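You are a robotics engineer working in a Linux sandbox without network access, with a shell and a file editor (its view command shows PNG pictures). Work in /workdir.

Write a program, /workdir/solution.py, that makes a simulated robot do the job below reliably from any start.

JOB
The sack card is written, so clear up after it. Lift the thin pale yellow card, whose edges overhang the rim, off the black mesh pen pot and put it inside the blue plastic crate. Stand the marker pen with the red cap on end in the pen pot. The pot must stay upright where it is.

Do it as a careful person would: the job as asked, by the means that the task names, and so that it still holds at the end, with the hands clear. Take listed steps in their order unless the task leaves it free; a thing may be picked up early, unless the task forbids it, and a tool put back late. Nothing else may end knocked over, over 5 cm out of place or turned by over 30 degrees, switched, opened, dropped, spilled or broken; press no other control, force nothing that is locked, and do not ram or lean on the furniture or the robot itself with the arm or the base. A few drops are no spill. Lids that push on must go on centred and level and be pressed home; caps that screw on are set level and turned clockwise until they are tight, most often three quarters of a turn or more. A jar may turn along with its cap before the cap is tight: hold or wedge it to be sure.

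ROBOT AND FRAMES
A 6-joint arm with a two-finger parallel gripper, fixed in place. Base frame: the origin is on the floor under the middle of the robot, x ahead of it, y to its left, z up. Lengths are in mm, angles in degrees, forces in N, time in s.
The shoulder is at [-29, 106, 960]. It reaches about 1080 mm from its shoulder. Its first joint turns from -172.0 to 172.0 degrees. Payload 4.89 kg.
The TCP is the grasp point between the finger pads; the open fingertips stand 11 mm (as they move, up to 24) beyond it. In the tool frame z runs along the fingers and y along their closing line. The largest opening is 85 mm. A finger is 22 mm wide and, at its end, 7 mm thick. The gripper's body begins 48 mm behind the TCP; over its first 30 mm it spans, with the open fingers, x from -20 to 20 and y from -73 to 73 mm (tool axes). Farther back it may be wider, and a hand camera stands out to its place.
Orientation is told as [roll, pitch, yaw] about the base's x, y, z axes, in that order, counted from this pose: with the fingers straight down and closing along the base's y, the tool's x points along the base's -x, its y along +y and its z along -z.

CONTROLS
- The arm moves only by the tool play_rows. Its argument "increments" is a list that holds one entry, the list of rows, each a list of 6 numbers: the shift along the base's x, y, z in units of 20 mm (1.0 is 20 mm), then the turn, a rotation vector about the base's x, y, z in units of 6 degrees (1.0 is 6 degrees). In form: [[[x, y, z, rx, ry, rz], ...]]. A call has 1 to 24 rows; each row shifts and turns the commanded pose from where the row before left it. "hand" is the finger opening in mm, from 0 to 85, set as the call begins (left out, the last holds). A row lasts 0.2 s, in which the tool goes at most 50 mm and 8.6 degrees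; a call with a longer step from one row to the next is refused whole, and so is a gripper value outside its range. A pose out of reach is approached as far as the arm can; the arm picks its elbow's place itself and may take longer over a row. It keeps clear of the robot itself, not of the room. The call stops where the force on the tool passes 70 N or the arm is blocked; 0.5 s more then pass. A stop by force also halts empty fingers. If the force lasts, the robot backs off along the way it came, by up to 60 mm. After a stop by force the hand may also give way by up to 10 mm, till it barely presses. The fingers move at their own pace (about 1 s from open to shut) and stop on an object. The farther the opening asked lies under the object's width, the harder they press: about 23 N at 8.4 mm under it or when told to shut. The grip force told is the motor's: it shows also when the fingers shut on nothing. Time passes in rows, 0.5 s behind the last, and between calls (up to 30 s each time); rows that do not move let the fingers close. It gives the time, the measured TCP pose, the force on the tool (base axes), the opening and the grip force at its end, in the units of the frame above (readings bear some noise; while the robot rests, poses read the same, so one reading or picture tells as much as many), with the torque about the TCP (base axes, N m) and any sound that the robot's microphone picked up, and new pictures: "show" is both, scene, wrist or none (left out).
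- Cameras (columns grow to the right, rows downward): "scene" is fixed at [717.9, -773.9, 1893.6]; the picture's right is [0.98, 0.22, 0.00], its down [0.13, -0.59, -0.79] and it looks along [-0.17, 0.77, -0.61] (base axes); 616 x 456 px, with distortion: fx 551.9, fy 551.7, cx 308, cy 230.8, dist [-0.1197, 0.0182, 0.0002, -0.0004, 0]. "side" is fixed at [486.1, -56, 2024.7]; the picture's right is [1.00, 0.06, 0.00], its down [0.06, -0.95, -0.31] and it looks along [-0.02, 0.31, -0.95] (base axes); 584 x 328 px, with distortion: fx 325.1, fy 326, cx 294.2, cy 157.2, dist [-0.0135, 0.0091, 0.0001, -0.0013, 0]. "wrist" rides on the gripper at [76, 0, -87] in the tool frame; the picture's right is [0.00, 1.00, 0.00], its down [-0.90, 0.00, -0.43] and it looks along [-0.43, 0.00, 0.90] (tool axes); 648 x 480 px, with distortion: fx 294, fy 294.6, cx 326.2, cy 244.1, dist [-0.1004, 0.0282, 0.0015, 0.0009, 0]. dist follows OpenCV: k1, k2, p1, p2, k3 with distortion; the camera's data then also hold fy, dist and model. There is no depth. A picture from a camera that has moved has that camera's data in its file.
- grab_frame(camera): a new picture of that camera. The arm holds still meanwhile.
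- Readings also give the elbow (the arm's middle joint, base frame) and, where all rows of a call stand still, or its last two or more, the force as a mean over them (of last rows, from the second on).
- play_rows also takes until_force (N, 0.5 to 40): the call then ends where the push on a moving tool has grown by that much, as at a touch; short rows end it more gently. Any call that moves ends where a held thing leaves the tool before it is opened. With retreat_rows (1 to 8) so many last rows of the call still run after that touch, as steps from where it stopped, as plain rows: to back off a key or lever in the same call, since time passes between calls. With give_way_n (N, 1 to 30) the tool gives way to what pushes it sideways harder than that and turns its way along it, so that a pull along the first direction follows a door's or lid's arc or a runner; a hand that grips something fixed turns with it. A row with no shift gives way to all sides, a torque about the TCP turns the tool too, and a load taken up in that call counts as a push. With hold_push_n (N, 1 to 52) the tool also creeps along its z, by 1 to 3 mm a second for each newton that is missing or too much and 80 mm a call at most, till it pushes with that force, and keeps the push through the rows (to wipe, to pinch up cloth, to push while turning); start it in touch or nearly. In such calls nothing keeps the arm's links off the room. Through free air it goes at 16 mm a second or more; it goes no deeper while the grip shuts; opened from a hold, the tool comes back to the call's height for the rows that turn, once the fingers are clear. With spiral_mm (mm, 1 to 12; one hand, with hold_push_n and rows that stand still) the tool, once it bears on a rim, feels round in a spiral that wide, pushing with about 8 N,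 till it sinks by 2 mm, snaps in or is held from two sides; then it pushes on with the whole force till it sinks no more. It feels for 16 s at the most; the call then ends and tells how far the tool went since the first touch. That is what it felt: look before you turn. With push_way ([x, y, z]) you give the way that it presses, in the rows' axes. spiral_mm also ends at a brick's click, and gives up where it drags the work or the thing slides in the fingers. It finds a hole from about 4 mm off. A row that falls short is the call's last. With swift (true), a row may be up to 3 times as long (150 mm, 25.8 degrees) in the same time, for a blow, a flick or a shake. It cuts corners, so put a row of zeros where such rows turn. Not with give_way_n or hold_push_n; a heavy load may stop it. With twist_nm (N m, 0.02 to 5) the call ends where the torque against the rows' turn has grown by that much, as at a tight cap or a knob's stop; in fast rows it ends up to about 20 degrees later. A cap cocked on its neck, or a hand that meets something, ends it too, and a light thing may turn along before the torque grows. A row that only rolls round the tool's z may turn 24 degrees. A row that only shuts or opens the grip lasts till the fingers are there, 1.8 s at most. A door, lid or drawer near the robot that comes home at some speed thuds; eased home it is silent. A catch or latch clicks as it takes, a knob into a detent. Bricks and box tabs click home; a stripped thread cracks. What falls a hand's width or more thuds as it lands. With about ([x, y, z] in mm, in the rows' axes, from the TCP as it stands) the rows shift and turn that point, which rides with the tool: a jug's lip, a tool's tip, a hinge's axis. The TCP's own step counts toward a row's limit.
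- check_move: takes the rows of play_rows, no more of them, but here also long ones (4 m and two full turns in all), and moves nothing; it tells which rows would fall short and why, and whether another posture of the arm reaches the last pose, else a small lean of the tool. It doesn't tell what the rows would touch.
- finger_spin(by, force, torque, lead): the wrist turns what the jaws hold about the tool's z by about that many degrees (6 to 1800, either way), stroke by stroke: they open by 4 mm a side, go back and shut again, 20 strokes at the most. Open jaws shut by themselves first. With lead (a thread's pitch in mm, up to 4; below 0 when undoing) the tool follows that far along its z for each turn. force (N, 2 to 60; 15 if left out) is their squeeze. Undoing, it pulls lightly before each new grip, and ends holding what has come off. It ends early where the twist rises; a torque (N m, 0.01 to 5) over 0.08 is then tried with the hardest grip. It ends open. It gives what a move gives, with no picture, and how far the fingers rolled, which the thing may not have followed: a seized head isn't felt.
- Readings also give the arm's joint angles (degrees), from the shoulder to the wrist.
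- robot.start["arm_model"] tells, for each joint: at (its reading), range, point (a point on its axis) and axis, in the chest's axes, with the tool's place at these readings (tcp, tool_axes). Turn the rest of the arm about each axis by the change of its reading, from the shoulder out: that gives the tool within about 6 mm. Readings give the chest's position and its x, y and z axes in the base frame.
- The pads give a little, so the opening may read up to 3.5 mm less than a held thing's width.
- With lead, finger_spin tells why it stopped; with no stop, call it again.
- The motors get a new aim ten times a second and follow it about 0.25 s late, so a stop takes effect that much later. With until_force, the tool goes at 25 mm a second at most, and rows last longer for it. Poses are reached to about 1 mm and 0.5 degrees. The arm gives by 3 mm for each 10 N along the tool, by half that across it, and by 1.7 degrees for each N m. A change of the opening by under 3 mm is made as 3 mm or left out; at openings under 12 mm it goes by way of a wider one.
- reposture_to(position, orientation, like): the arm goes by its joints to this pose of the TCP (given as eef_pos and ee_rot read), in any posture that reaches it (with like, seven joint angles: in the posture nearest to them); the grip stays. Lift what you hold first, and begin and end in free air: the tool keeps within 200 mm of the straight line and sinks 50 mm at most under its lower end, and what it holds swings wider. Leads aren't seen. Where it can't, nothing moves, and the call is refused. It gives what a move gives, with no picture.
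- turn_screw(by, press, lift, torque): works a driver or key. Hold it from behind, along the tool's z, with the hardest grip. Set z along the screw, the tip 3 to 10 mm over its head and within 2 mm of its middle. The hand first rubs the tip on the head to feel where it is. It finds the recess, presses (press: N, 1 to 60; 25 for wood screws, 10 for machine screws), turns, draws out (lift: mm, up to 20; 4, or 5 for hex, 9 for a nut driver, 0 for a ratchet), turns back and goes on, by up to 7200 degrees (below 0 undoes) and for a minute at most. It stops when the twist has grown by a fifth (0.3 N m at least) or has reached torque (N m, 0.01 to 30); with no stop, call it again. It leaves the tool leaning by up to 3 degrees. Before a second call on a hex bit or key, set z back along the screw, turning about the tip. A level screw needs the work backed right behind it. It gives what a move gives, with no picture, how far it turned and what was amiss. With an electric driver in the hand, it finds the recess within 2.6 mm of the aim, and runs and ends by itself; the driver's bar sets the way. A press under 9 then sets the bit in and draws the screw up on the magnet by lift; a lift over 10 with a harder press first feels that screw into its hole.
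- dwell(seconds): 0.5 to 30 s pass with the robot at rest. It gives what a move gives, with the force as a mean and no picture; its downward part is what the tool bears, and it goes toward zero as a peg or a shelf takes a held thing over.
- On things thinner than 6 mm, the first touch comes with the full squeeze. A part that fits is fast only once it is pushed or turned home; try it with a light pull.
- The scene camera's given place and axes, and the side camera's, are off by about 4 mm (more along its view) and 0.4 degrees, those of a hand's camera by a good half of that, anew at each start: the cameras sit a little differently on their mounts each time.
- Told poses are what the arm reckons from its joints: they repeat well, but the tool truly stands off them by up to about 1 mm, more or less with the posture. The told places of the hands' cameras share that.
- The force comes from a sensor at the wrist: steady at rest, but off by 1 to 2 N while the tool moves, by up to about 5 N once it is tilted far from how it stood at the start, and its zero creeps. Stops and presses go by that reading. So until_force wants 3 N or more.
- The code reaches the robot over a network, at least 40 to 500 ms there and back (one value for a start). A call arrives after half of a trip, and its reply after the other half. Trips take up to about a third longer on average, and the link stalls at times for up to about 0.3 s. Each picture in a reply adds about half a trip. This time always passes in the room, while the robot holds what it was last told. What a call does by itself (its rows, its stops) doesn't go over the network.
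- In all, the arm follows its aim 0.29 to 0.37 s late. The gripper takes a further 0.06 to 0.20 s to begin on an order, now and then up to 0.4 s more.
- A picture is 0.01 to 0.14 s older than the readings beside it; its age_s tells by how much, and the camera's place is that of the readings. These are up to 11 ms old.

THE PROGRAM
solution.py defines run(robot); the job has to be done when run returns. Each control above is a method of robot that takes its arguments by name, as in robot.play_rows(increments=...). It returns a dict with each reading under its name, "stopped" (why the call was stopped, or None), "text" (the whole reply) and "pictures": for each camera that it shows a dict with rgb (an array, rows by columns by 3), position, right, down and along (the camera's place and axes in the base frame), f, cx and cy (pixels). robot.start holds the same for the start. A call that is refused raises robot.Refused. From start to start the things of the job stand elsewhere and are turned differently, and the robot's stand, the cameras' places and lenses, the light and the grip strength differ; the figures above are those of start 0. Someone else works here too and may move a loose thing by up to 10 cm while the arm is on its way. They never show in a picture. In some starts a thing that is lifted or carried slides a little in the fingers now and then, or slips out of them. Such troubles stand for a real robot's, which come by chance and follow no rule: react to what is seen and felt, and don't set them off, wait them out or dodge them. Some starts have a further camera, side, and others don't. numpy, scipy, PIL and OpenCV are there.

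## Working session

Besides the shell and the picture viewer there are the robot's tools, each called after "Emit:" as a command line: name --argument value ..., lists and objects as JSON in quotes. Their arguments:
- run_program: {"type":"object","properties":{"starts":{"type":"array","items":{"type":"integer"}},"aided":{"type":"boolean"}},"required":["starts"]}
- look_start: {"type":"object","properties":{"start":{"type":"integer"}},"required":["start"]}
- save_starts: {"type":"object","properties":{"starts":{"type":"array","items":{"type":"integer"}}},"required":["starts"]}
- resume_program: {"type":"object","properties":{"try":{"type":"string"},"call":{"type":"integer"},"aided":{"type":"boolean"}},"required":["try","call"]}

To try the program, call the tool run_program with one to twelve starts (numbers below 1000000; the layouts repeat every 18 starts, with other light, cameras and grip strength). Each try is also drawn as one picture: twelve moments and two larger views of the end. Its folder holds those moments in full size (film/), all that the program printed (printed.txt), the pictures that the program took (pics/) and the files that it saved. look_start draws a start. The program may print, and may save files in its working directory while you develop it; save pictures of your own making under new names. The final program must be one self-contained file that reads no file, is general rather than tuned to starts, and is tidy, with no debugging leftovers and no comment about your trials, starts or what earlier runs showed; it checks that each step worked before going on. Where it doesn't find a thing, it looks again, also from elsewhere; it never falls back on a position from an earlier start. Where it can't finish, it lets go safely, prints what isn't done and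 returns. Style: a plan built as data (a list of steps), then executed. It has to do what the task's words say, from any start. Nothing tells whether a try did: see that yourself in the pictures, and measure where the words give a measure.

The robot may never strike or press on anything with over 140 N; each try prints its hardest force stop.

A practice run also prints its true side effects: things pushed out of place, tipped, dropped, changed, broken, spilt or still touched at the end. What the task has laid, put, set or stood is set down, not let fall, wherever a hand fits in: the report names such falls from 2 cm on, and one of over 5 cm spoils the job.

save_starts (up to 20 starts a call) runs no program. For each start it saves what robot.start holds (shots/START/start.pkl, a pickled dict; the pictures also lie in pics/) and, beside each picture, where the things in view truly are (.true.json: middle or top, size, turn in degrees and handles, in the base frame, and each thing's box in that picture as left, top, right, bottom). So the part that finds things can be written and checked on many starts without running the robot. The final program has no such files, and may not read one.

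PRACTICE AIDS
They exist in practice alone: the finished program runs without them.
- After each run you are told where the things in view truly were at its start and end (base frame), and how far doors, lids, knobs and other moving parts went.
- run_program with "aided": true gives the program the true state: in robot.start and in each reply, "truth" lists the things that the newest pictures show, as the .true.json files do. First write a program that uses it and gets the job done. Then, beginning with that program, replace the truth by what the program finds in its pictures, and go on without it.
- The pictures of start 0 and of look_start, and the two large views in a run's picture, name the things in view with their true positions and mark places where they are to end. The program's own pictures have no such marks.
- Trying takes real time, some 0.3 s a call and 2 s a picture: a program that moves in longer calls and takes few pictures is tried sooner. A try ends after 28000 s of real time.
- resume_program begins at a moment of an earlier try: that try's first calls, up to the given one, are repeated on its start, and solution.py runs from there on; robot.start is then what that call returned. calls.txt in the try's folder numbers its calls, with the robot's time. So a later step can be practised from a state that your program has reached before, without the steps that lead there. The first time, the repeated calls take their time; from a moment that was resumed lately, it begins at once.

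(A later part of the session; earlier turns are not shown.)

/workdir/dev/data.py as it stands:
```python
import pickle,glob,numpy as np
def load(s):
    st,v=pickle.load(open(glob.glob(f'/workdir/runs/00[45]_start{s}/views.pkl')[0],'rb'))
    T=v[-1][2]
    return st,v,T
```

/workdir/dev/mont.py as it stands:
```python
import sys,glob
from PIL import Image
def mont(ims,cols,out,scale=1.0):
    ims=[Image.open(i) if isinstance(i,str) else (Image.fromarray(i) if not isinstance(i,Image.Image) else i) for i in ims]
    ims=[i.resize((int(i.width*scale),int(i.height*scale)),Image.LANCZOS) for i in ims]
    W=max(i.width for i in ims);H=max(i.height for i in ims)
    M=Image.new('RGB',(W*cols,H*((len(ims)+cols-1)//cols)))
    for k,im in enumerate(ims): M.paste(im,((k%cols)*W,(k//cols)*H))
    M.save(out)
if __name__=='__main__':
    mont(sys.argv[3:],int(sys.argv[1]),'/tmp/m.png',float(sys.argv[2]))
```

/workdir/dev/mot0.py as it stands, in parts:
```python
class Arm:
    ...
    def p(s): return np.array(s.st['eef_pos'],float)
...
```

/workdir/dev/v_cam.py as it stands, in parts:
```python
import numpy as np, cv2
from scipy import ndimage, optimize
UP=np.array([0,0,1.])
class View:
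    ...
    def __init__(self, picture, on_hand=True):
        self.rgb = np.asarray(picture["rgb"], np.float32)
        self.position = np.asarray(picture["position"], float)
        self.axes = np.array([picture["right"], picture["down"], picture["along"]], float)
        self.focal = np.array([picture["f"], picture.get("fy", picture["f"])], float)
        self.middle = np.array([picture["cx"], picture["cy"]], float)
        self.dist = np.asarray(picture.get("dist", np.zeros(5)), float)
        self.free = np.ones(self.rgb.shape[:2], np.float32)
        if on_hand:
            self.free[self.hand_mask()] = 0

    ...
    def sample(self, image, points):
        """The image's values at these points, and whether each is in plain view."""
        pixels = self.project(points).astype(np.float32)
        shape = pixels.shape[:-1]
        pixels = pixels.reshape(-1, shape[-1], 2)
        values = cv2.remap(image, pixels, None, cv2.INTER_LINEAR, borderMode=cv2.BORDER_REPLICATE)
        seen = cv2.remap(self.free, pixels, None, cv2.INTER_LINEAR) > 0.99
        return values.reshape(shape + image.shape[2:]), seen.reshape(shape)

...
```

View /tmp/m.png

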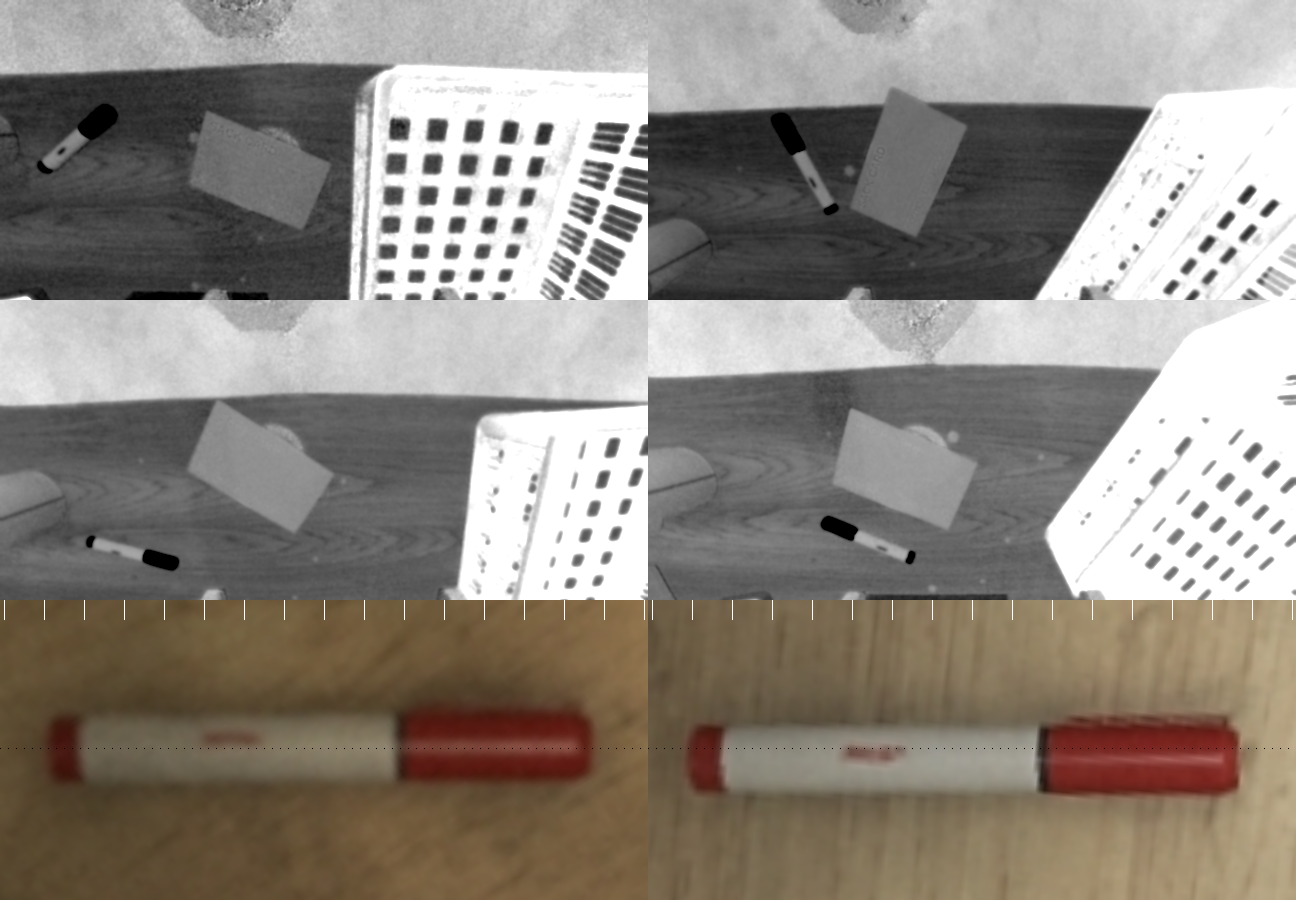

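```bash
cd /workdir/dev; cat > p0_head.py <<'EOF'
"""Clear up after the sack card: the card goes into the crate, the marker into the pen pot.

Lengths are in mm and angles in degrees, in the robot's base frame, unless a name says otherwise.
"""
import itertools
from dataclasses import dataclass
from typing import Callable

import cv2
import numpy as np
from scipy import ndimage
from scipy.spatial.transform import Rotation

UP = np.array([0.0, 0.0, 1.0])

# The things of the job.
CARD_HALF = np.array([63.5, 38.0])
POT_RADIUS, POT_HEIGHT, POT_FLOOR = 40.0, 98.0, 3.0
CRATE_RIM_HALF = np.array([200.0, 150.0])
CRATE_FOOT_HALF = np.array([195.0, 145.0])
CRATE_HEIGHT, CRATE_WALL, CRATE_FLOOR = 170.0, 18.0, 5.0
MARKER_RADIUS = 9.0
CAP_HALF, TAIL_END, TAIL_LENGTH = 23.0, 112.0, 7.5  # along the marker, from the middle of its cap

# Where the bench is looked for; its height and its outline are measured.
SEARCH_LOW, SEARCH_HIGH, SEARCH_Z = np.array([250.0, -600.0]), np.array([1150.0, 1100.0]), 880.0
TALLEST = 270.0  # nothing on the bench stands higher than this


class Setback(Exception):
    """A step did not work; the plan goes on at the step named (by default the same one)."""

    def __init__(self, reason, resume=None):
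        super().__init__(reason)
        self.resume = resume


# ---------------------------------------------------------------- geometry

def turn(axis, degrees):
    """Rotation matrices about the base's x, y or z, for one angle or for many."""
    angle = np.radians(np.asarray(degrees, float))
    vectors = angle.reshape(-1, 1) * np.eye(3)["xyz".index(axis)]
    return Rotation.from_rotvec(vectors).as_matrix().reshape(angle.shape + (3, 3))


def heading(degrees):
    """Level unit vectors at these azimuths."""
    angle = np.radians(degrees)
    return np.stack([np.cos(angle), np.sin(angle), 0 * angle], -1)


def azimuth(vector):
    return np.degrees(np.arctan2(vector[..., 1], vector[..., 0]))


def rotate(rotations, vectors):
    return np.einsum("...ij,...j->...i", rotations, vectors)


def combinations(*axes):
    """Every combination of these values, one to a row."""
    return np.array(list(itertools.product(*axes)), float)


def box_distance(points, half):
    """Signed distance from level points to a rectangle about the origin."""
    over = np.abs(points[..., :2]) - half
    return np.linalg.norm(np.maximum(over, 0), axis=-1) + np.minimum(over.max(-1), 0)


def plane_grid(z, step, low=SEARCH_LOW, high=SEARCH_HIGH):
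    x, y = np.meshgrid(np.arange(low[0], high[0], step), np.arange(low[1], high[1], step), indexing="ij")
    return np.stack([x, y, np.full(x.shape, z)], -1).astype(float)


def ramp(values, zero, one):
    return np.clip((values - zero) / (one - zero), 0, 1)

EOF
cat > p1_vision.py <<'EOF'

# ---------------------------------------------------------------- pictures

class View:
    """One picture with its camera."""

    FINGER_ROW = 275  # in the hand camera's picture the fingers lie below this row

    def __init__(self, picture, on_hand=True):
        self.rgb = np.asarray(picture["rgb"], np.float32)
        self.position = np.asarray(picture["position"], float)
        self.axes = np.array([picture["right"], picture["down"], picture["along"]], float)
        self.focal = np.array([picture["f"], picture.get("fy", picture["f"])], float)
        self.middle = np.array([picture["cx"], picture["cy"]], float)
        self.dist = np.asarray(picture.get("dist", np.zeros(5)), float)
        self.free = np.ones(self.rgb.shape[:2], np.float32)
        if on_hand:
            self.free[self._fingers()] = 0
        log = np.log(cv2.GaussianBlur(self.rgb, (0, 0), 0.9) + 6)
        self.tint = np.dstack([log[..., 1] - log[..., 0], log[..., 2] - log[..., 1], log[..., 1]])
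        self.maps = {}

    def _fingers(self):
        dark = cv2.GaussianBlur(self.rgb.max(2), (0, 0), 1.5) < 62
        dark[:self.FINGER_ROW] = False
        labels, _ = ndimage.label(dark)
        hand = np.isin(labels, np.setdiff1d(labels[-1], [0]))
        return ndimage.binary_dilation(hand | ndimage.binary_closing(hand, iterations=4), iterations=4)

    def classify(self, wood):
        """Rate each pixel's colour from 0 to 1; the bench's wood is the colour reference."""
        green, blue, light = np.moveaxis(self.tint - wood.astype(np.float32), -1, 0)
        lit = ramp(light, -0.7, -0.4)
        crate = ramp(blue, 0.40, 0.52) * ramp(green, 0.17, 0.24)
        self.maps = {
            "card": ramp(green, 0.025, 0.055) * ramp(green, 0.19, 0.15) * lit
                    * ramp(blue, -0.16, -0.08) * ramp(blue - 0.5 * np.maximum(light, 0), 0.17, 0.09),
            "red": ramp(green, -0.24, -0.42) * ramp(blue, -0.12, -0.02),
            "white": ramp(blue, 0.06, 0.13) * ramp(green, 0.2, 0.16) * lit,
            "blue": cv2.morphologyEx(crate, cv2.MORPH_CLOSE, np.ones((9, 9), np.uint8)),
            "dark": ramp(light, -0.3, -1.5) * (1 - crate) * ramp(green, -0.3, -0.15),
        }
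        return self

    def project(self, points):
        local = (np.asarray(points, float) - self.position) @ self.axes.T
        depth = local[..., 2]
        x, y = (local[..., i] / np.maximum(depth, 1e-6) for i in (0, 1))
        k1, k2, p1, p2, k3 = self.dist
        r2 = np.minimum(x * x + y * y, 9.0)
        gain = 1 + r2 * (k1 + r2 * (k2 + r2 * k3))
        u = x * gain + 2 * p1 * x * y + p2 * (r2 + 2 * x * x)
        v = y * gain + 2 * p2 * x * y + p1 * (r2 + 2 * y * y)
        pixels = np.stack([u, v], -1) * self.focal + self.middle
        pixels[(depth < 20) | (r2 > 2.6)] = -1e4
        return pixels.astype(np.float32)

    def sample(self, image, points):
        """An image's values at a table of points, and whether each point is in plain view."""
        pixels = self.project(points)
        values = cv2.remap(image, pixels, None, cv2.INTER_LINEAR, borderMode=cv2.BORDER_REPLICATE)
        return values, cv2.remap(self.free, pixels, None, cv2.INTER_LINEAR) > 0.99


# ---------------------------------------------------------------- finding things
# A thing's pattern is a list of (colour, inner points, outer points) in its own frame: the colour
# shows at each inner point and not at the outer point that goes with it. `gap` sets how far the
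# points stand from the edge between them, so a small gap measures finely and a wide one searches.

def outline(half, z=0.0, count=6, trim=0.88):
    """Points round a rectangle, with their outward normals."""
    points, normals = [], []
    for axis, side, along in itertools.product((0, 1), (-1, 1), np.linspace(-trim, trim, count)):
        normal, tangent = side * np.eye(3)[axis], np.eye(3)[1 - axis]
        points.append(normal * half[axis] + tangent * along * half[1 - axis] + z * UP)
        normals.append(normal)
    return np.array(points), np.array(normals)


def edge(colour, points, normals, gap):
    return colour, points - gap * normals, points + gap * normals


def card_pattern(gap):
    """Origin: the card's middle. The finest fit takes any change of colour as its edge."""
    return [edge("card" if gap > 2 else "any", *outline(CARD_HALF, count=6 if gap > 2 else 24), gap)]


def marker_pattern(gap):
    """Origin: the middle of the cap; x runs to the tail."""
    def sides(colour, stations):
        at = combinations(stations, (-1, 1), (0,))
        return edge(colour, at * [1, MARKER_RADIUS - 0.5, 0], at * [0, 1, 0], gap)

    ends = combinations((-CAP_HALF, CAP_HALF, TAIL_END - TAIL_LENGTH, TAIL_END), (-3, 3), (0,))
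    ways = np.outer(np.repeat((-1, 1, -1, 1), 2), [1, 0, 0])
    return [sides("red", np.linspace(-16, 16, 4)), sides("white", np.linspace(34, 96, 5)),
            edge("red", ends, ways, min(gap, 3.5))]


def pot_pattern(gap):
    """Origin: the middle of the foot. The foot is a dark disc and the rim a thin dark ring."""
    ways = heading(np.arange(0, 360, 15.0))
    foot, rim = POT_RADIUS * ways + 3 * UP, (POT_RADIUS - 1) * ways + (POT_HEIGHT - 2) * UP
    return [edge("dark", foot, ways, gap), ("dark", rim, rim + (gap + 3) * ways),
            ("dark", rim, rim - (gap + 3) * ways)]


def crate_pattern(gap):
    """Origin: the middle of the foot. Only the edges that bound it in a picture count there."""
    rim, ways = outline(CRATE_RIM_HALF, CRATE_HEIGHT)
    foot, _ = outline(CRATE_FOOT_HALF)
    return [edge("blue", rim, 0.7 * (ways + UP), gap), edge("blue", foot, 0.7 * (ways - UP), gap)]


@dataclass(frozen=True)
class Kind:
    pattern: Callable
    colour: str  # the colour at its origin
    yaws: tuple  # the turns to try
    gaps: tuple  # from searching to measuring
    radius: float
    least: float  # the lowest match that counts as found


CARD = Kind(card_pattern, "card", tuple(range(0, 180, 10)), (7, 4, 2.5), 70, 0.5)
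MARKER = Kind(marker_pattern, "red", tuple(range(0, 360, 5)), (5, 3, 2), 80, 0.45)
POT = Kind(pot_pattern, "dark", (0,), (5, 3, 2), 40, 0.25)
CRATE = Kind(crate_pattern, "blue", tuple(range(0, 180, 6)), (24, 12, 6, 3), 220, 0.2)


def match(pattern, views, origins, rotations):
    """How well the pattern shows at each of these poses, from 0 to 1."""
    total, seen_count = np.zeros(len(origins)), np.zeros(len(origins))
    for colour, inner, outer in pattern:
        placed = [origins[:, None] + np.einsum("nij,kj->nki", rotations, p) for p in (inner, outer)]
        for view in views:
            image = view.rgb if colour == "any" else view.maps[colour]
            (inside, seen_in), (outside, seen_out) = (view.sample(image, p) for p in placed)
            step = inside - outside
            if colour == "any":
                step = np.hypot(step.mean(-1), 4 * (step[..., 1] - 0.87 * step[..., 0]))
                step = step / (step + 40)
            total += (step * (seen_in & seen_out)).sum(1)
            seen_count += (seen_in & seen_out).sum(1)
    size = sum(len(inner) for _, inner, _ in pattern)
    return total / np.maximum(seen_count, 0.7 * size * max(1, len(views) / 2))


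def upright_match(pattern, views):
    """The match as a function of places, each [x, y, z, yaw]."""
    return lambda places: match(pattern, views, places[:, :3], turn("z", places[:, 3]))


def climb(score, start, steps, halvings=3):
    """Hill climbing on a shrinking grid; returns the best values and their score."""
    moves = combinations(*[(0, -1, 1) if step else (0,) for step in steps]) * steps
    best = np.array(start, float)
    for _ in range(halvings + 1):
        for _ in range(12):
            scores = score(best + moves)
            best = best + moves[scores.argmax()]
            if scores.argmax() == 0:
                break
        moves = moves / 2
    return best, scores.max()


def refine(kind, views, place, gaps, free_height=False):
    for gap in gaps:
        spin = np.degrees(gap / kind.radius) * (len(kind.yaws) > 1)
        steps = np.array([gap, gap, 2 * gap * free_height, spin]) / 2
        place, score = climb(upright_match(kind.pattern(gap), views), place, steps)
    return place, score


def find(kind, views, z, near=None, within=170.0, free_height=False):
    """The place [x, y, z, yaw] of a thing whose origin is at about height z, or None."""
    step = min(kind.gaps[0], 20.0)
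    bounds = () if near is None else (near[:2] - within, near[:2] + within)
    grid = plane_grid(z, step, *bounds)
    samples = [view.sample(view.maps[kind.colour], grid) for view in views]
    shown = sum(v * seen for v, seen in samples) / np.maximum(sum(seen for _, seen in samples), 1)
    shown = ndimage.uniform_filter(shown, 1 if kind is MARKER else 5)
    order = np.argsort(-shown, axis=None)[:30000 // len(kind.yaws)]
    seeds = grid.reshape(-1, 3)[order[shown.ravel()[order] > 0.35]]
    if not len(seeds):
        return None
    places = np.c_[np.repeat(seeds, len(kind.yaws), 0), np.tile(kind.yaws, len(seeds))]
    scores = upright_match(kind.pattern(kind.gaps[0]), views)(places)
    fits = []
    for _ in range(3):
        place = places[scores.argmax()]
        fits.append(refine(kind, views, place, kind.gaps[:2], free_height))
        scores[np.linalg.norm((places - place)[:, :2], axis=1) < 3 * step] = -1
    place, score = max(fits, key=lambda fit: fit[1])
    DEBUG.append([round(float(f[1]),2) for f in fits])
    if score < kind.least:
        return None
    return refine(kind, views, place, kind.gaps[2:], free_height)[0]
DEBUG=[]
EOF
cat > t_vis.py <<'EOF'
exec(open('p0_head.py').read()+open('p1_vision.py').read())
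from data import load
import time
np.set_printoptions(precision=1,suppress=True,linewidth=200)
def err(p,t,kind):
    if p is None: return None
    c=np.array(t['centre']);y=t['yaw'];per=180
    if kind is MARKER: c=c+44.5*heading(y);y+=180;per=360
    if kind in (CRATE,POT): c[2]=880
    return np.r_[p[:3]-c,0 if kind is POT else (p[3]-y+per/2)%per-per/2]
for s in range(18,36):
    st,v,T=load(s);V=[View(x[1]) for x in v];t0=time.time()
    f,ok=V[2].sample(V[2].tint,plane_grid(880,5,(470,-100),(690,300)));wood=np.median(f[ok],0)
    for x in V: x.classify(wood)
    DEBUG.clear()
    c=find(CARD,V[:4],978);c2=find(CARD,V[5:7],978,c,free_height=True);c2=refine(CARD,V[5:7],c2,(1.5,1.0),True)[0]
    m=find(MARKER,V[:4],889);m2=find(MARKER,V[7:],889,m)
    k=find(CRATE,V[:5],880)
    print(s,err(c,T['sack card'],CARD),err(c2,T['sack card'],CARD),err(m,T['marker pen'],MARKER),err(m2,T['marker pen'],MARKER),err(k,T['plastic crate'],CRATE),[sorted(d)[::-1][:2] for d in DEBUG],round(time.time()-t0,1))
EOF
python3 t_vis.py
```

```text
18 [ 1.8 -0.6  0.  -0.1] [ 2.   1.  -2.6 -0.1] [ 2.7 -1.   0.  -1. ] [ 1.5 -0.9  0.  -0.7] [-1.2  0.9  0.   0.6] [[0.96, 0.41], [1.0, 0.48], [0.92, 0.92], [1.0, 0.54], [0.6, 0.42]] 1.7
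19 [-2.1  1.8  0.   0.1] [-1.2 -0.2  2.2  0.1] [-1.4  3.9  0.  -0.8] [-1.3  1.3  0.  -0.9] [-2.9 -0.1  0.   0.2] [[0.99, 0.42], [0.99, 0.44], [0.96, 0.96], [1.0, 0.54], [0.61, 0.43]] 1.6
20 [ 3.7 -4.5  0.   0.4] [ 2.2 -3.8 -0.2  0.2] [ 3.2 -3.2  0.  -0.3] [ 2.6 -3.   0.  -0.5] [ 3.1 -0.1  0.   0. ] [[0.91, 0.52], [0.96, 0.96], [0.95, 0.95], [1.0, 1.0], [0.54, 0.39]] 1.7
21 [-0.6 -1.9  0.  -0.3] [ 1.9 -0.9 -5.6 -0. ] [-2.  -0.8  0.  -0.8] [-0.5 -2.6  0.  -0.6] [0.1 0.1 0.  0.6] [[0.93, 0.41], [0.98, 0.44], [0.84, 0.84], [1.0, 0.54], [0.55, 0.42]] 1.6
22 [-3.2  0.1  0.  -0.5] [-2.8  0.8 -0.2 -0.4] [-1.6  0.7  0.   0.4] [-1.5  1.   0.   0.4] [-5.9  5.9  0.   0.4] [[0.91, 0.43], [1.0, 0.44], [0.95, 0.95], [1.0, 0.54], [0.51, 0.37]] 1.6
23 [-0.6 -3.1  0.   0.8] [ 0.5 -2.1  1.3  0.8] [ 0.1 -1.7  0.  -0. ] [ 1.1 -1.9  0.   0.3] [-1.6  0.   0.   0.6] [[1.0, 0.42], [1.0, 1.0], [0.97, 0.97], [1.0, 1.0], [0.5, 0.4]] 1.5
24 [ 2.7 -0.2  0.  -1.4] [ 0.7  2.2 -2.  -0.6] [ 2.5  0.8  0.  -0.8] [ 2.1  1.3  0.  -0.6] [-2.2  5.3  0.   0.4] [[0.96, 0.96], [1.0, 0.53], [0.93, 0.93], [1.0, 0.55], [0.56, 0.4]] 1.6
25 [ 0.6 -1.6  0.  -0.3] [-0.5 -0.9 -2.9 -0.2] [-1.1 -1.   0.  -0.8] [-2.1 -1.9  0.  -0.7] [1.2 2.4 0.  0.1] [[0.9, 0.43], [0.97, 0.44], [0.96, 0.96], [0.99, 0.56], [0.56, 0.31]] 1.8
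26 [-1.  -2.2  0.  -0.2] [-1.4 -1.4 -2.1 -0.2] [-1.3 -0.2  0.  -0.1] [-1.1 -0.3  0.  -0.6] [1.4 1.3 0.  0.7] [[0.97, 0.41], [1.0, 0.43], [0.95, 0.51], [1.0, 0.54], [0.51, 0.37]] 1.8
27 [0.2 3.2 0.  0. ] [-0.5  2.3  0.2 -0.1] [-0.8  3.   0.  -1.1] [-0.7  1.8  0.  -1.1] [-2.6  3.5  0.   0.1] [[0.98, 0.42], [1.0, 0.47], [0.82, 0.82], [1.0, 1.0], [0.55, 0.39]] 1.6
28 [-4.2  1.   0.   0.3] [-3.7 -0.1  3.   0. ] [-3.   0.   0.  -0.4] [-2.3 -0.5  0.  -0.1] [-3.   4.8  0.  -0.2] [[0.99, 0.42], [1.0, 0.47], [0.92, 0.51], [1.0, 0.54], [0.49, 0.37]] 1.4
29 [ 1.2 -3.5  0.   0.8] [ 2.3 -2.5 -4.2  0.3] [ 1.8 -4.6  0.  -0.7] [ 0.9 -2.8  0.  -0.8] [2.6 0.2 0.  1. ] [[0.98, 0.42], [1.0, 0.44], [0.98, 0.98], [1.0, 0.54], [0.52, 0.52]] 1.4
30 [-0.7 -1.5  0.  -0. ] [ 0.8 -1.8  0.2  0.3] [ 3.1 -2.3  0.  -0.2] [ 2.1 -2.2  0.  -0.5] [-3.4  6.1  0.   0.8] [[1.0, 0.42], [1.0, 0.44], [0.94, 0.94], [1.0, 0.54], [0.57, 0.42]] 1.5
31 [-5.1 -2.9  0.  -0.1] [-3.  -2.6 -3.6 -0.5] [-3.5 -1.7  0.  -0.9] [-2.9 -1.7  0.  -1. ] [-2.2  0.2  0.   0.6] [[0.97, 0.42], [1.0, 0.44], [0.95, 0.5], [1.0, 0.54], [0.53, 0.33]] 1.6
32 [-3.1  3.   0.  -0.4] [-4.7  0.5  3.2 -0.4] [-3.3  2.8  0.   0.1] [-3.8  1.1  0.  -0.3] [-1.6 16.4  0.   0.7] [[0.89, 0.56], [0.94, 0.49], [0.81, 0.81], [1.0, 1.0], [0.54, 0.4]] 1.6
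33 [-2.5  0.4  0.   0.2] [-1.7 -0.4  1.2  0.2] [-1.2  1.6  0.   0.1] [-0.6  0.6  0.   0.4] [-3.9  4.2  0.   0.6] [[0.99, 0.42], [1.0, 0.46], [0.91, 0.91], [1.0, 0.54], [0.52, 0.41]] 1.5
34 [ 0.7 -3.5  0.   0.7] [ 1.1 -2.3 -0.2  0.7] [ 0.1 -2.4  0.  -0.9] [ 0.4 -2.5  0.  -0.8] [-2.1 -0.3  0.   0.2] [[0.98, 0.42], [1.0, 0.43], [0.96, 0.56], [1.0, 1.0], [0.59, 0.35]] 1.5
35 [-0.2 -1.8  0.  -0.1] [-0.8 -1.1  1.6 -0. ] [-1.5 -1.5  0.  -0.8] [-0.7 -0.8  0.  -1.5] [-2.6 -0.4  0.  -0.2] [[0.99, 0.42], [0.95, 0.44], [0.93, 0.93], [1.0, 0.54], [0.55, 0.37]] 1.6
```

```bash
cd /workdir/dev; cat > p2_map.py <<'EOF'

def calibrate(views, places):
    """Fit the hand camera's mounting error, and the card's place, to views of the card from all round.

    Returns the error (a shift and a rotation vector, in the camera's axes) and the place.
    """
    corners = combinations((-1, 1), (-1, 1), (0,)) * np.r_[CARD_HALF, 0]

    def corners_at(place):
        return place[:3] + rotate(turn("z", place[3]), corners)

    seen = [view.project(corners_at(place)) for view, place in zip(views, places)]

    def misfit(values):
        error, place = values[:6], values[6:]
        offsets = [view.remounted(error).project(corners_at(place)) - pixels for view, pixels in zip(views, seen)]
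        return np.r_[np.ravel(offsets) / 0.7, error / MOUNT_SPREAD]

    fit = optimize.least_squares(misfit, np.r_[np.zeros(6), places[0]], loss="soft_l1")
    return fit.x[:6], fit.x[6:]


# ---------------------------------------------------------------- the bench and what stands on it

def stereo_points(view, other, grid, step):
    """What `view` sees towards each point of a level grid; `other` stands beside it along y."""
    base = other.position[1] - view.position[1]
    way = 1 if base > 0 else -1
    images, seen = [], []
    for each in (view, other):
        log = np.log(each.rgb + 8)
        detail = cv2.GaussianBlur(log, (0, 0), 0.8) - 0.8 * cv2.GaussianBlur(log, (0, 0), 12)
        image, visible = each.sample(detail, grid[:, ::way])
        image = 128 + 160 * (image - np.median(image[visible], axis=0))
        images.append((np.clip(image, 0, 255) * visible[..., None]).astype(np.uint8))
        seen.append(ndimage.binary_erosion(visible, iterations=3))
    lowest, span = -48, 16 * int(np.ceil((48 + 0.55 * abs(base)) / 16))
    matcher = cv2.StereoSGBM_create(lowest, span, 7, P1=1200, P2=7000, disp12MaxDiff=1, preFilterCap=63,
                                    uniquenessRatio=12, speckleWindowSize=80, speckleRange=1,
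                                    mode=cv2.STEREO_SGBM_MODE_SGBM_3WAY)
    shift = matcher.compute(*images) / 16
    rows, columns = np.indices(shift.shape)
    partner = np.clip(np.rint(columns - shift).astype(int), 0, shift.shape[1] - 1)
    shift[(shift < lowest) | ~seen[0] | ~seen[1][rows, partner]] = np.nan
    reach = abs(base) / (abs(base) + step * shift[:, ::way])
    return view.position + (grid - view.position) * reach[..., None]


def survey_bench(views):
    """From a row of views: the bench's height, its points, and the height of what stands in each cell."""
    step = 2.0
    grid = plane_grid(SEARCH_Z, step, SEARCH_LOW, SEARCH_HIGH + [0, 150])
    clouds = []
    for view in views:
        others = sorted(views, key=lambda other: np.linalg.norm(other.position - view.position))[1:3]
        clouds.append([stereo_points(view, other, grid, step).astype(np.float32) for other in others])
    levels = np.ravel([cloud[::3, ::3, 2] for pair in clouds for cloud in pair])
    counts, bins = np.histogram(levels, np.arange(SEARCH_Z - 120, SEARCH_Z + 120, 6))
    bench = float(np.median(levels[np.abs(levels - bins[counts.argmax()] - 3) < 12]))

    # Space is free wherever a line of sight passes through it to a point that can be trusted.
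    heights = np.full(plane_grid(0, CELL).shape[:2], bench + TALLEST)
    bench_points = []
    for view, (first, second) in zip(views, clouds):
        level = [np.abs(cloud[..., 2] - bench) < 12 for cloud in (first, second)]
        on_bench = ndimage.binary_opening(level[0] | level[1], iterations=2)
        agreed = ndimage.binary_opening(np.abs(first[..., 2] - second[..., 2]) < 14)
        bench_points.append(grid[on_bench & agreed][::20])
        ends = np.where(on_bench, bench, first[..., 2])[on_bench | agreed]
        rays = grid[on_bench | agreed] - view.position
        for z in np.arange(bench, bench + TALLEST, CELL):
            passing = view.position + rays[ends < z + 4] * (z - view.position[2]) / (SEARCH_Z - view.position[2])
            cells = np.rint((passing[:, :2] - SEARCH_LOW) / CELL).astype(int)
            cells = cells[((cells >= 0) & (cells < heights.shape)).all(1)]
            hits = np.bincount(np.ravel_multi_index(cells.T, heights.shape), minlength=heights.size)
            heights[(hits.reshape(heights.shape) >= 6) & (heights > z)] = z
    bench_points = np.concatenate(bench_points)
    front = np.percentile(bench_points[:, 0], 0.3)
    heights[plane_grid(0, CELL)[..., 0] < front + 2 * CELL] = bench
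    return bench, front, bench_points, ndimage.grey_opening(heights, 3)

EOF
python3 - <<'EOF'
s=open('p0_head.py').read()
s=s.replace("from scipy import ndimage\n","from scipy import ndimage, optimize\n").replace("TALLEST = 270.0  # nothing on the bench stands higher than this\n","TALLEST = 270.0  # nothing on the bench stands higher than this\nCELL = 10.0  # of the height map\nMOUNT_SPREAD = np.array([2.0, 2.0, 3.0, 0.25, 0.25, 0.25])  # how far the hand camera sits off its told place\n").replace("import itertools","import copy\nimport itertools")
open('p0_head.py','w').write(s)
s=open('p1_vision.py').read()
s=s.replace('''    def project(self''','''    def remounted(self, error):
        """This view, with its camera shifted and turned in its own axes."""
        view = copy.copy(self)
        view.position = self.position + error[:3] @ self.axes
        view.axes = Rotation.from_rotvec(error[3:], degrees=True).as_matrix() @ self.axes
        return view

    def project(self''').replace("        return pixels.astype(np.float32)\n","        return pixels\n").replace("pixels = self.project(points)\n","pixels = self.project(points).astype(np.float32)\n")
open('p1_vision.py','w').write(s)
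EOF
cat > t_map.py <<'EOF'
exec(open('p0_head.py').read()+open('p1_vision.py').read()+open('p2_map.py').read())
from data import load
from mont import mont
import time,pickle
out=[];M={}
for s in range(18,36):
    st,v,T=load(s);V=[View(x[1]) for x in v[:4]];t0=time.time()
    b,front,pts,h=survey_bench(V);print(s,round(b,1),round(front),round(time.time()-t0,1));M[s]=(b,front,h)
    out.append(cv2.resize(cv2.applyColorMap(np.clip((h-850)/320*255,0,255).astype(np.uint8),cv2.COLORMAP_TURBO)[...,::-1],None,fx=2.8,fy=2.8,interpolation=cv2.INTER_NEAREST))
mont(out,3,'/tmp/m.png');pickle.dump(M,open('maps.pkl','wb'))
EOF
python3 t_map.py | paste -sd'|'
```

```text
18 880.0 434 2.1|19 872.7 428 2.1|20 880.0 436 2.4|21 871.9 432 2.1|22 880.0 476 2.3|23 880.0 368 2.3|24 878.0 382 2.3|25 876.6 432 2.3|26 877.1 380 2.2|27 880.0 478 2.4|28 881.7 374 2.2|29 872.0 434 2.3|30 880.0 430 2.4|31 880.0 378 2.3|32 883.3 476 2.3|33 880.6 374 2.5|34 880.0 380 2.4|35 881.7 416 2.4
```

View /tmp/m.png

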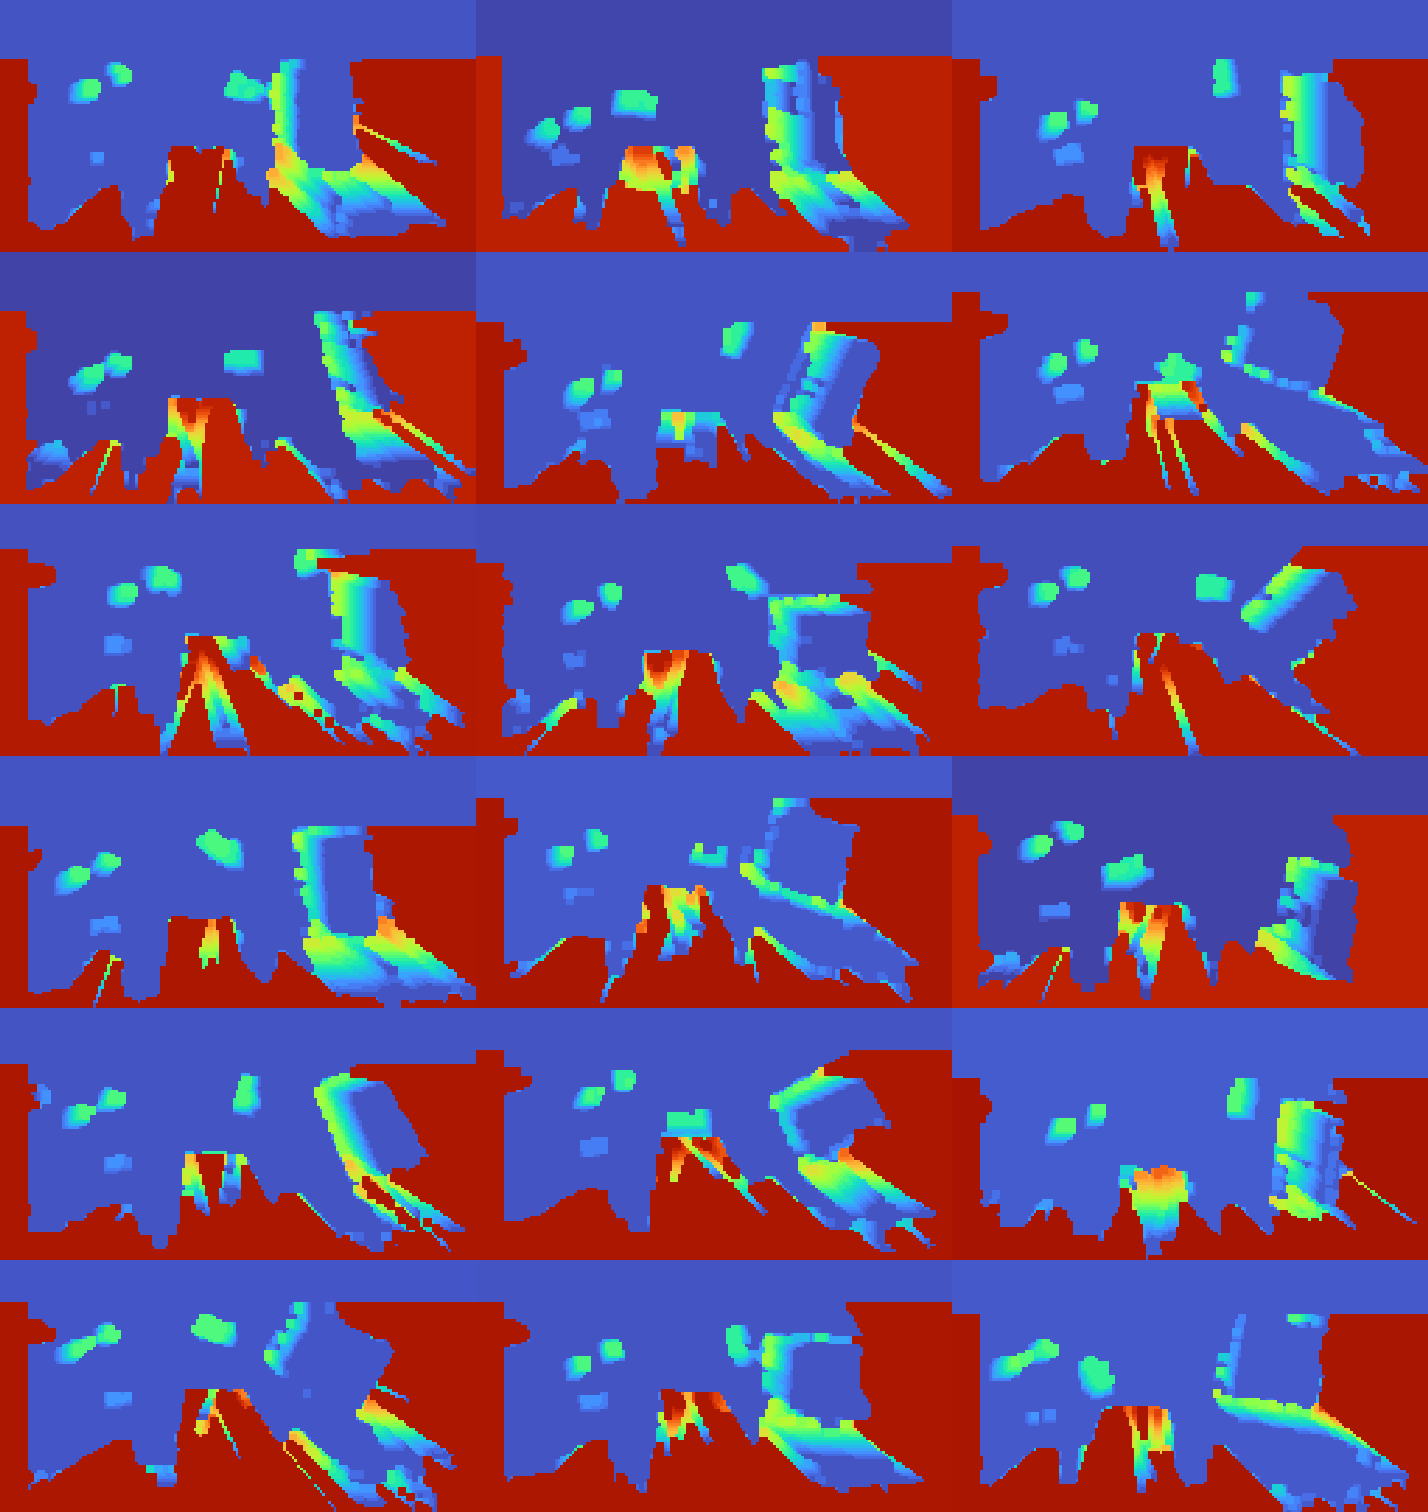

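```bash
cd /workdir/dev; python3 - <<'EOF'
s=open('p2_map.py').read()
i=s.index('def survey_bench')
s=s[:i]+'''def survey_bench(views):
    """From a row of views: the bench's height, its front edge, its colour and a height map of what is on it."""
    step = 2.0
    grid = plane_grid(SEARCH_Z, step, SEARCH_LOW, SEARCH_HIGH + [0, 150])
    depths = []
    for view in views:
        others = sorted(views, key=lambda other: np.linalg.norm(other.position - view.position))[1:3]
        depths.append([stereo_heights(view, other, grid, step) for other in others])
    levels = np.ravel(depths)[::7]
    counts, bins = np.histogram(levels, np.arange(SEARCH_Z - 120, SEARCH_Z + 120, 6))
    bench = float(np.median(levels[np.abs(levels - bins[counts.argmax()] - 3) < 12]))
    tints = [view.sample(view.tint, grid)[0] for view in views]
    flat = [np.abs(np.array(pair) - bench) < 12 for pair in depths]
    wood = np.median(np.concatenate([tint[level.all(0)] for tint, level in zip(tints, flat)]), axis=0)

    # Space is free wherever a line of sight passes through it to a point that can be trusted:
    # bare wood at the bench's height, or a patterned spot on whose height two pairs of views agree.
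    heights = np.full(plane_grid(0, CELL).shape[:2], bench + TALLEST)
    bench_x = []
    for view, (first, second), tint, level in zip(views, depths, tints, flat):
        wooden = (np.abs(cv2.blur(tint, (3, 3)) - wood)[..., :2] < [0.055, 0.15]).all(-1)
        bare = ndimage.binary_opening(level.any(0) & wooden, iterations=2)
        patterned = cv2.blur(np.abs(tint[..., 2] - np.roll(tint[..., 2], 3, axis=1)), (15, 9)) > 0.1
        trusted = bare | ndimage.binary_opening(patterned & (np.abs(first - second) < 14))
        bench_x.append(grid[bare & level.all(0), 0])
        ends = np.where(bare, bench, first)[trusted]
        rays = (grid[trusted] - view.position) / (SEARCH_Z - view.position[2])
        for z in np.arange(bench, bench + TALLEST, CELL):
            passing = view.position + rays[ends < z + 4] * (z - view.position[2])
            cells = np.rint((passing[:, :2] - SEARCH_LOW) / CELL).astype(int)
            cells = cells[((cells >= 0) & (cells < heights.shape)).all(1)]
            hits = np.bincount(np.ravel_multi_index(cells.T, heights.shape), minlength=heights.size)
            heights[(hits.reshape(heights.shape) >= 6) & (heights > z)] = z
    front = float(np.percentile(np.concatenate(bench_x), 0.3))
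    heights[plane_grid(0, CELL)[..., 0] < front + 2 * CELL] = bench
    return bench, front, wood, ndimage.grey_dilation(ndimage.grey_opening(heights, 3), 3)

'''
s=s.replace('def stereo_points','def stereo_heights').replace('''"""What `view` sees towards each point of a level grid; `other` stands beside it along y."""''','''"""The height of what `view` sees towards each point of a level grid; `other` stands beside it along y."""''')
s=s.replace("return view.position + (grid - view.position) * reach[..., None]","return view.position[2] + (grid[..., 2] - view.position[2]) * reach")
open('p2_map.py','w').write(s)
EOF
sed -i 's/fx=2.8,fy=2.8/fx=2,fy=2/; s/mont(out,3/mont(out,4/' t_map.py; python3 t_map.py | paste -sd'|'
```

```text
18 880.0 434 2.2|19 872.7 430 2.2|20 880.0 436 2.3|21 872.0 434 2.3|22 880.0 476 2.4|23 880.0 382 2.3|24 877.8 382 2.3|25 876.6 432 2.2|26 877.1 382 2.2|27 880.0 480 2.1|28 881.7 376 2.2|29 872.0 434 2.2|30 880.0 430 2.1|31 880.0 378 2.2|32 883.3 476 2.1|33 880.6 378 2.1|34 880.0 382 2.0|35 881.7 430 1.9
```

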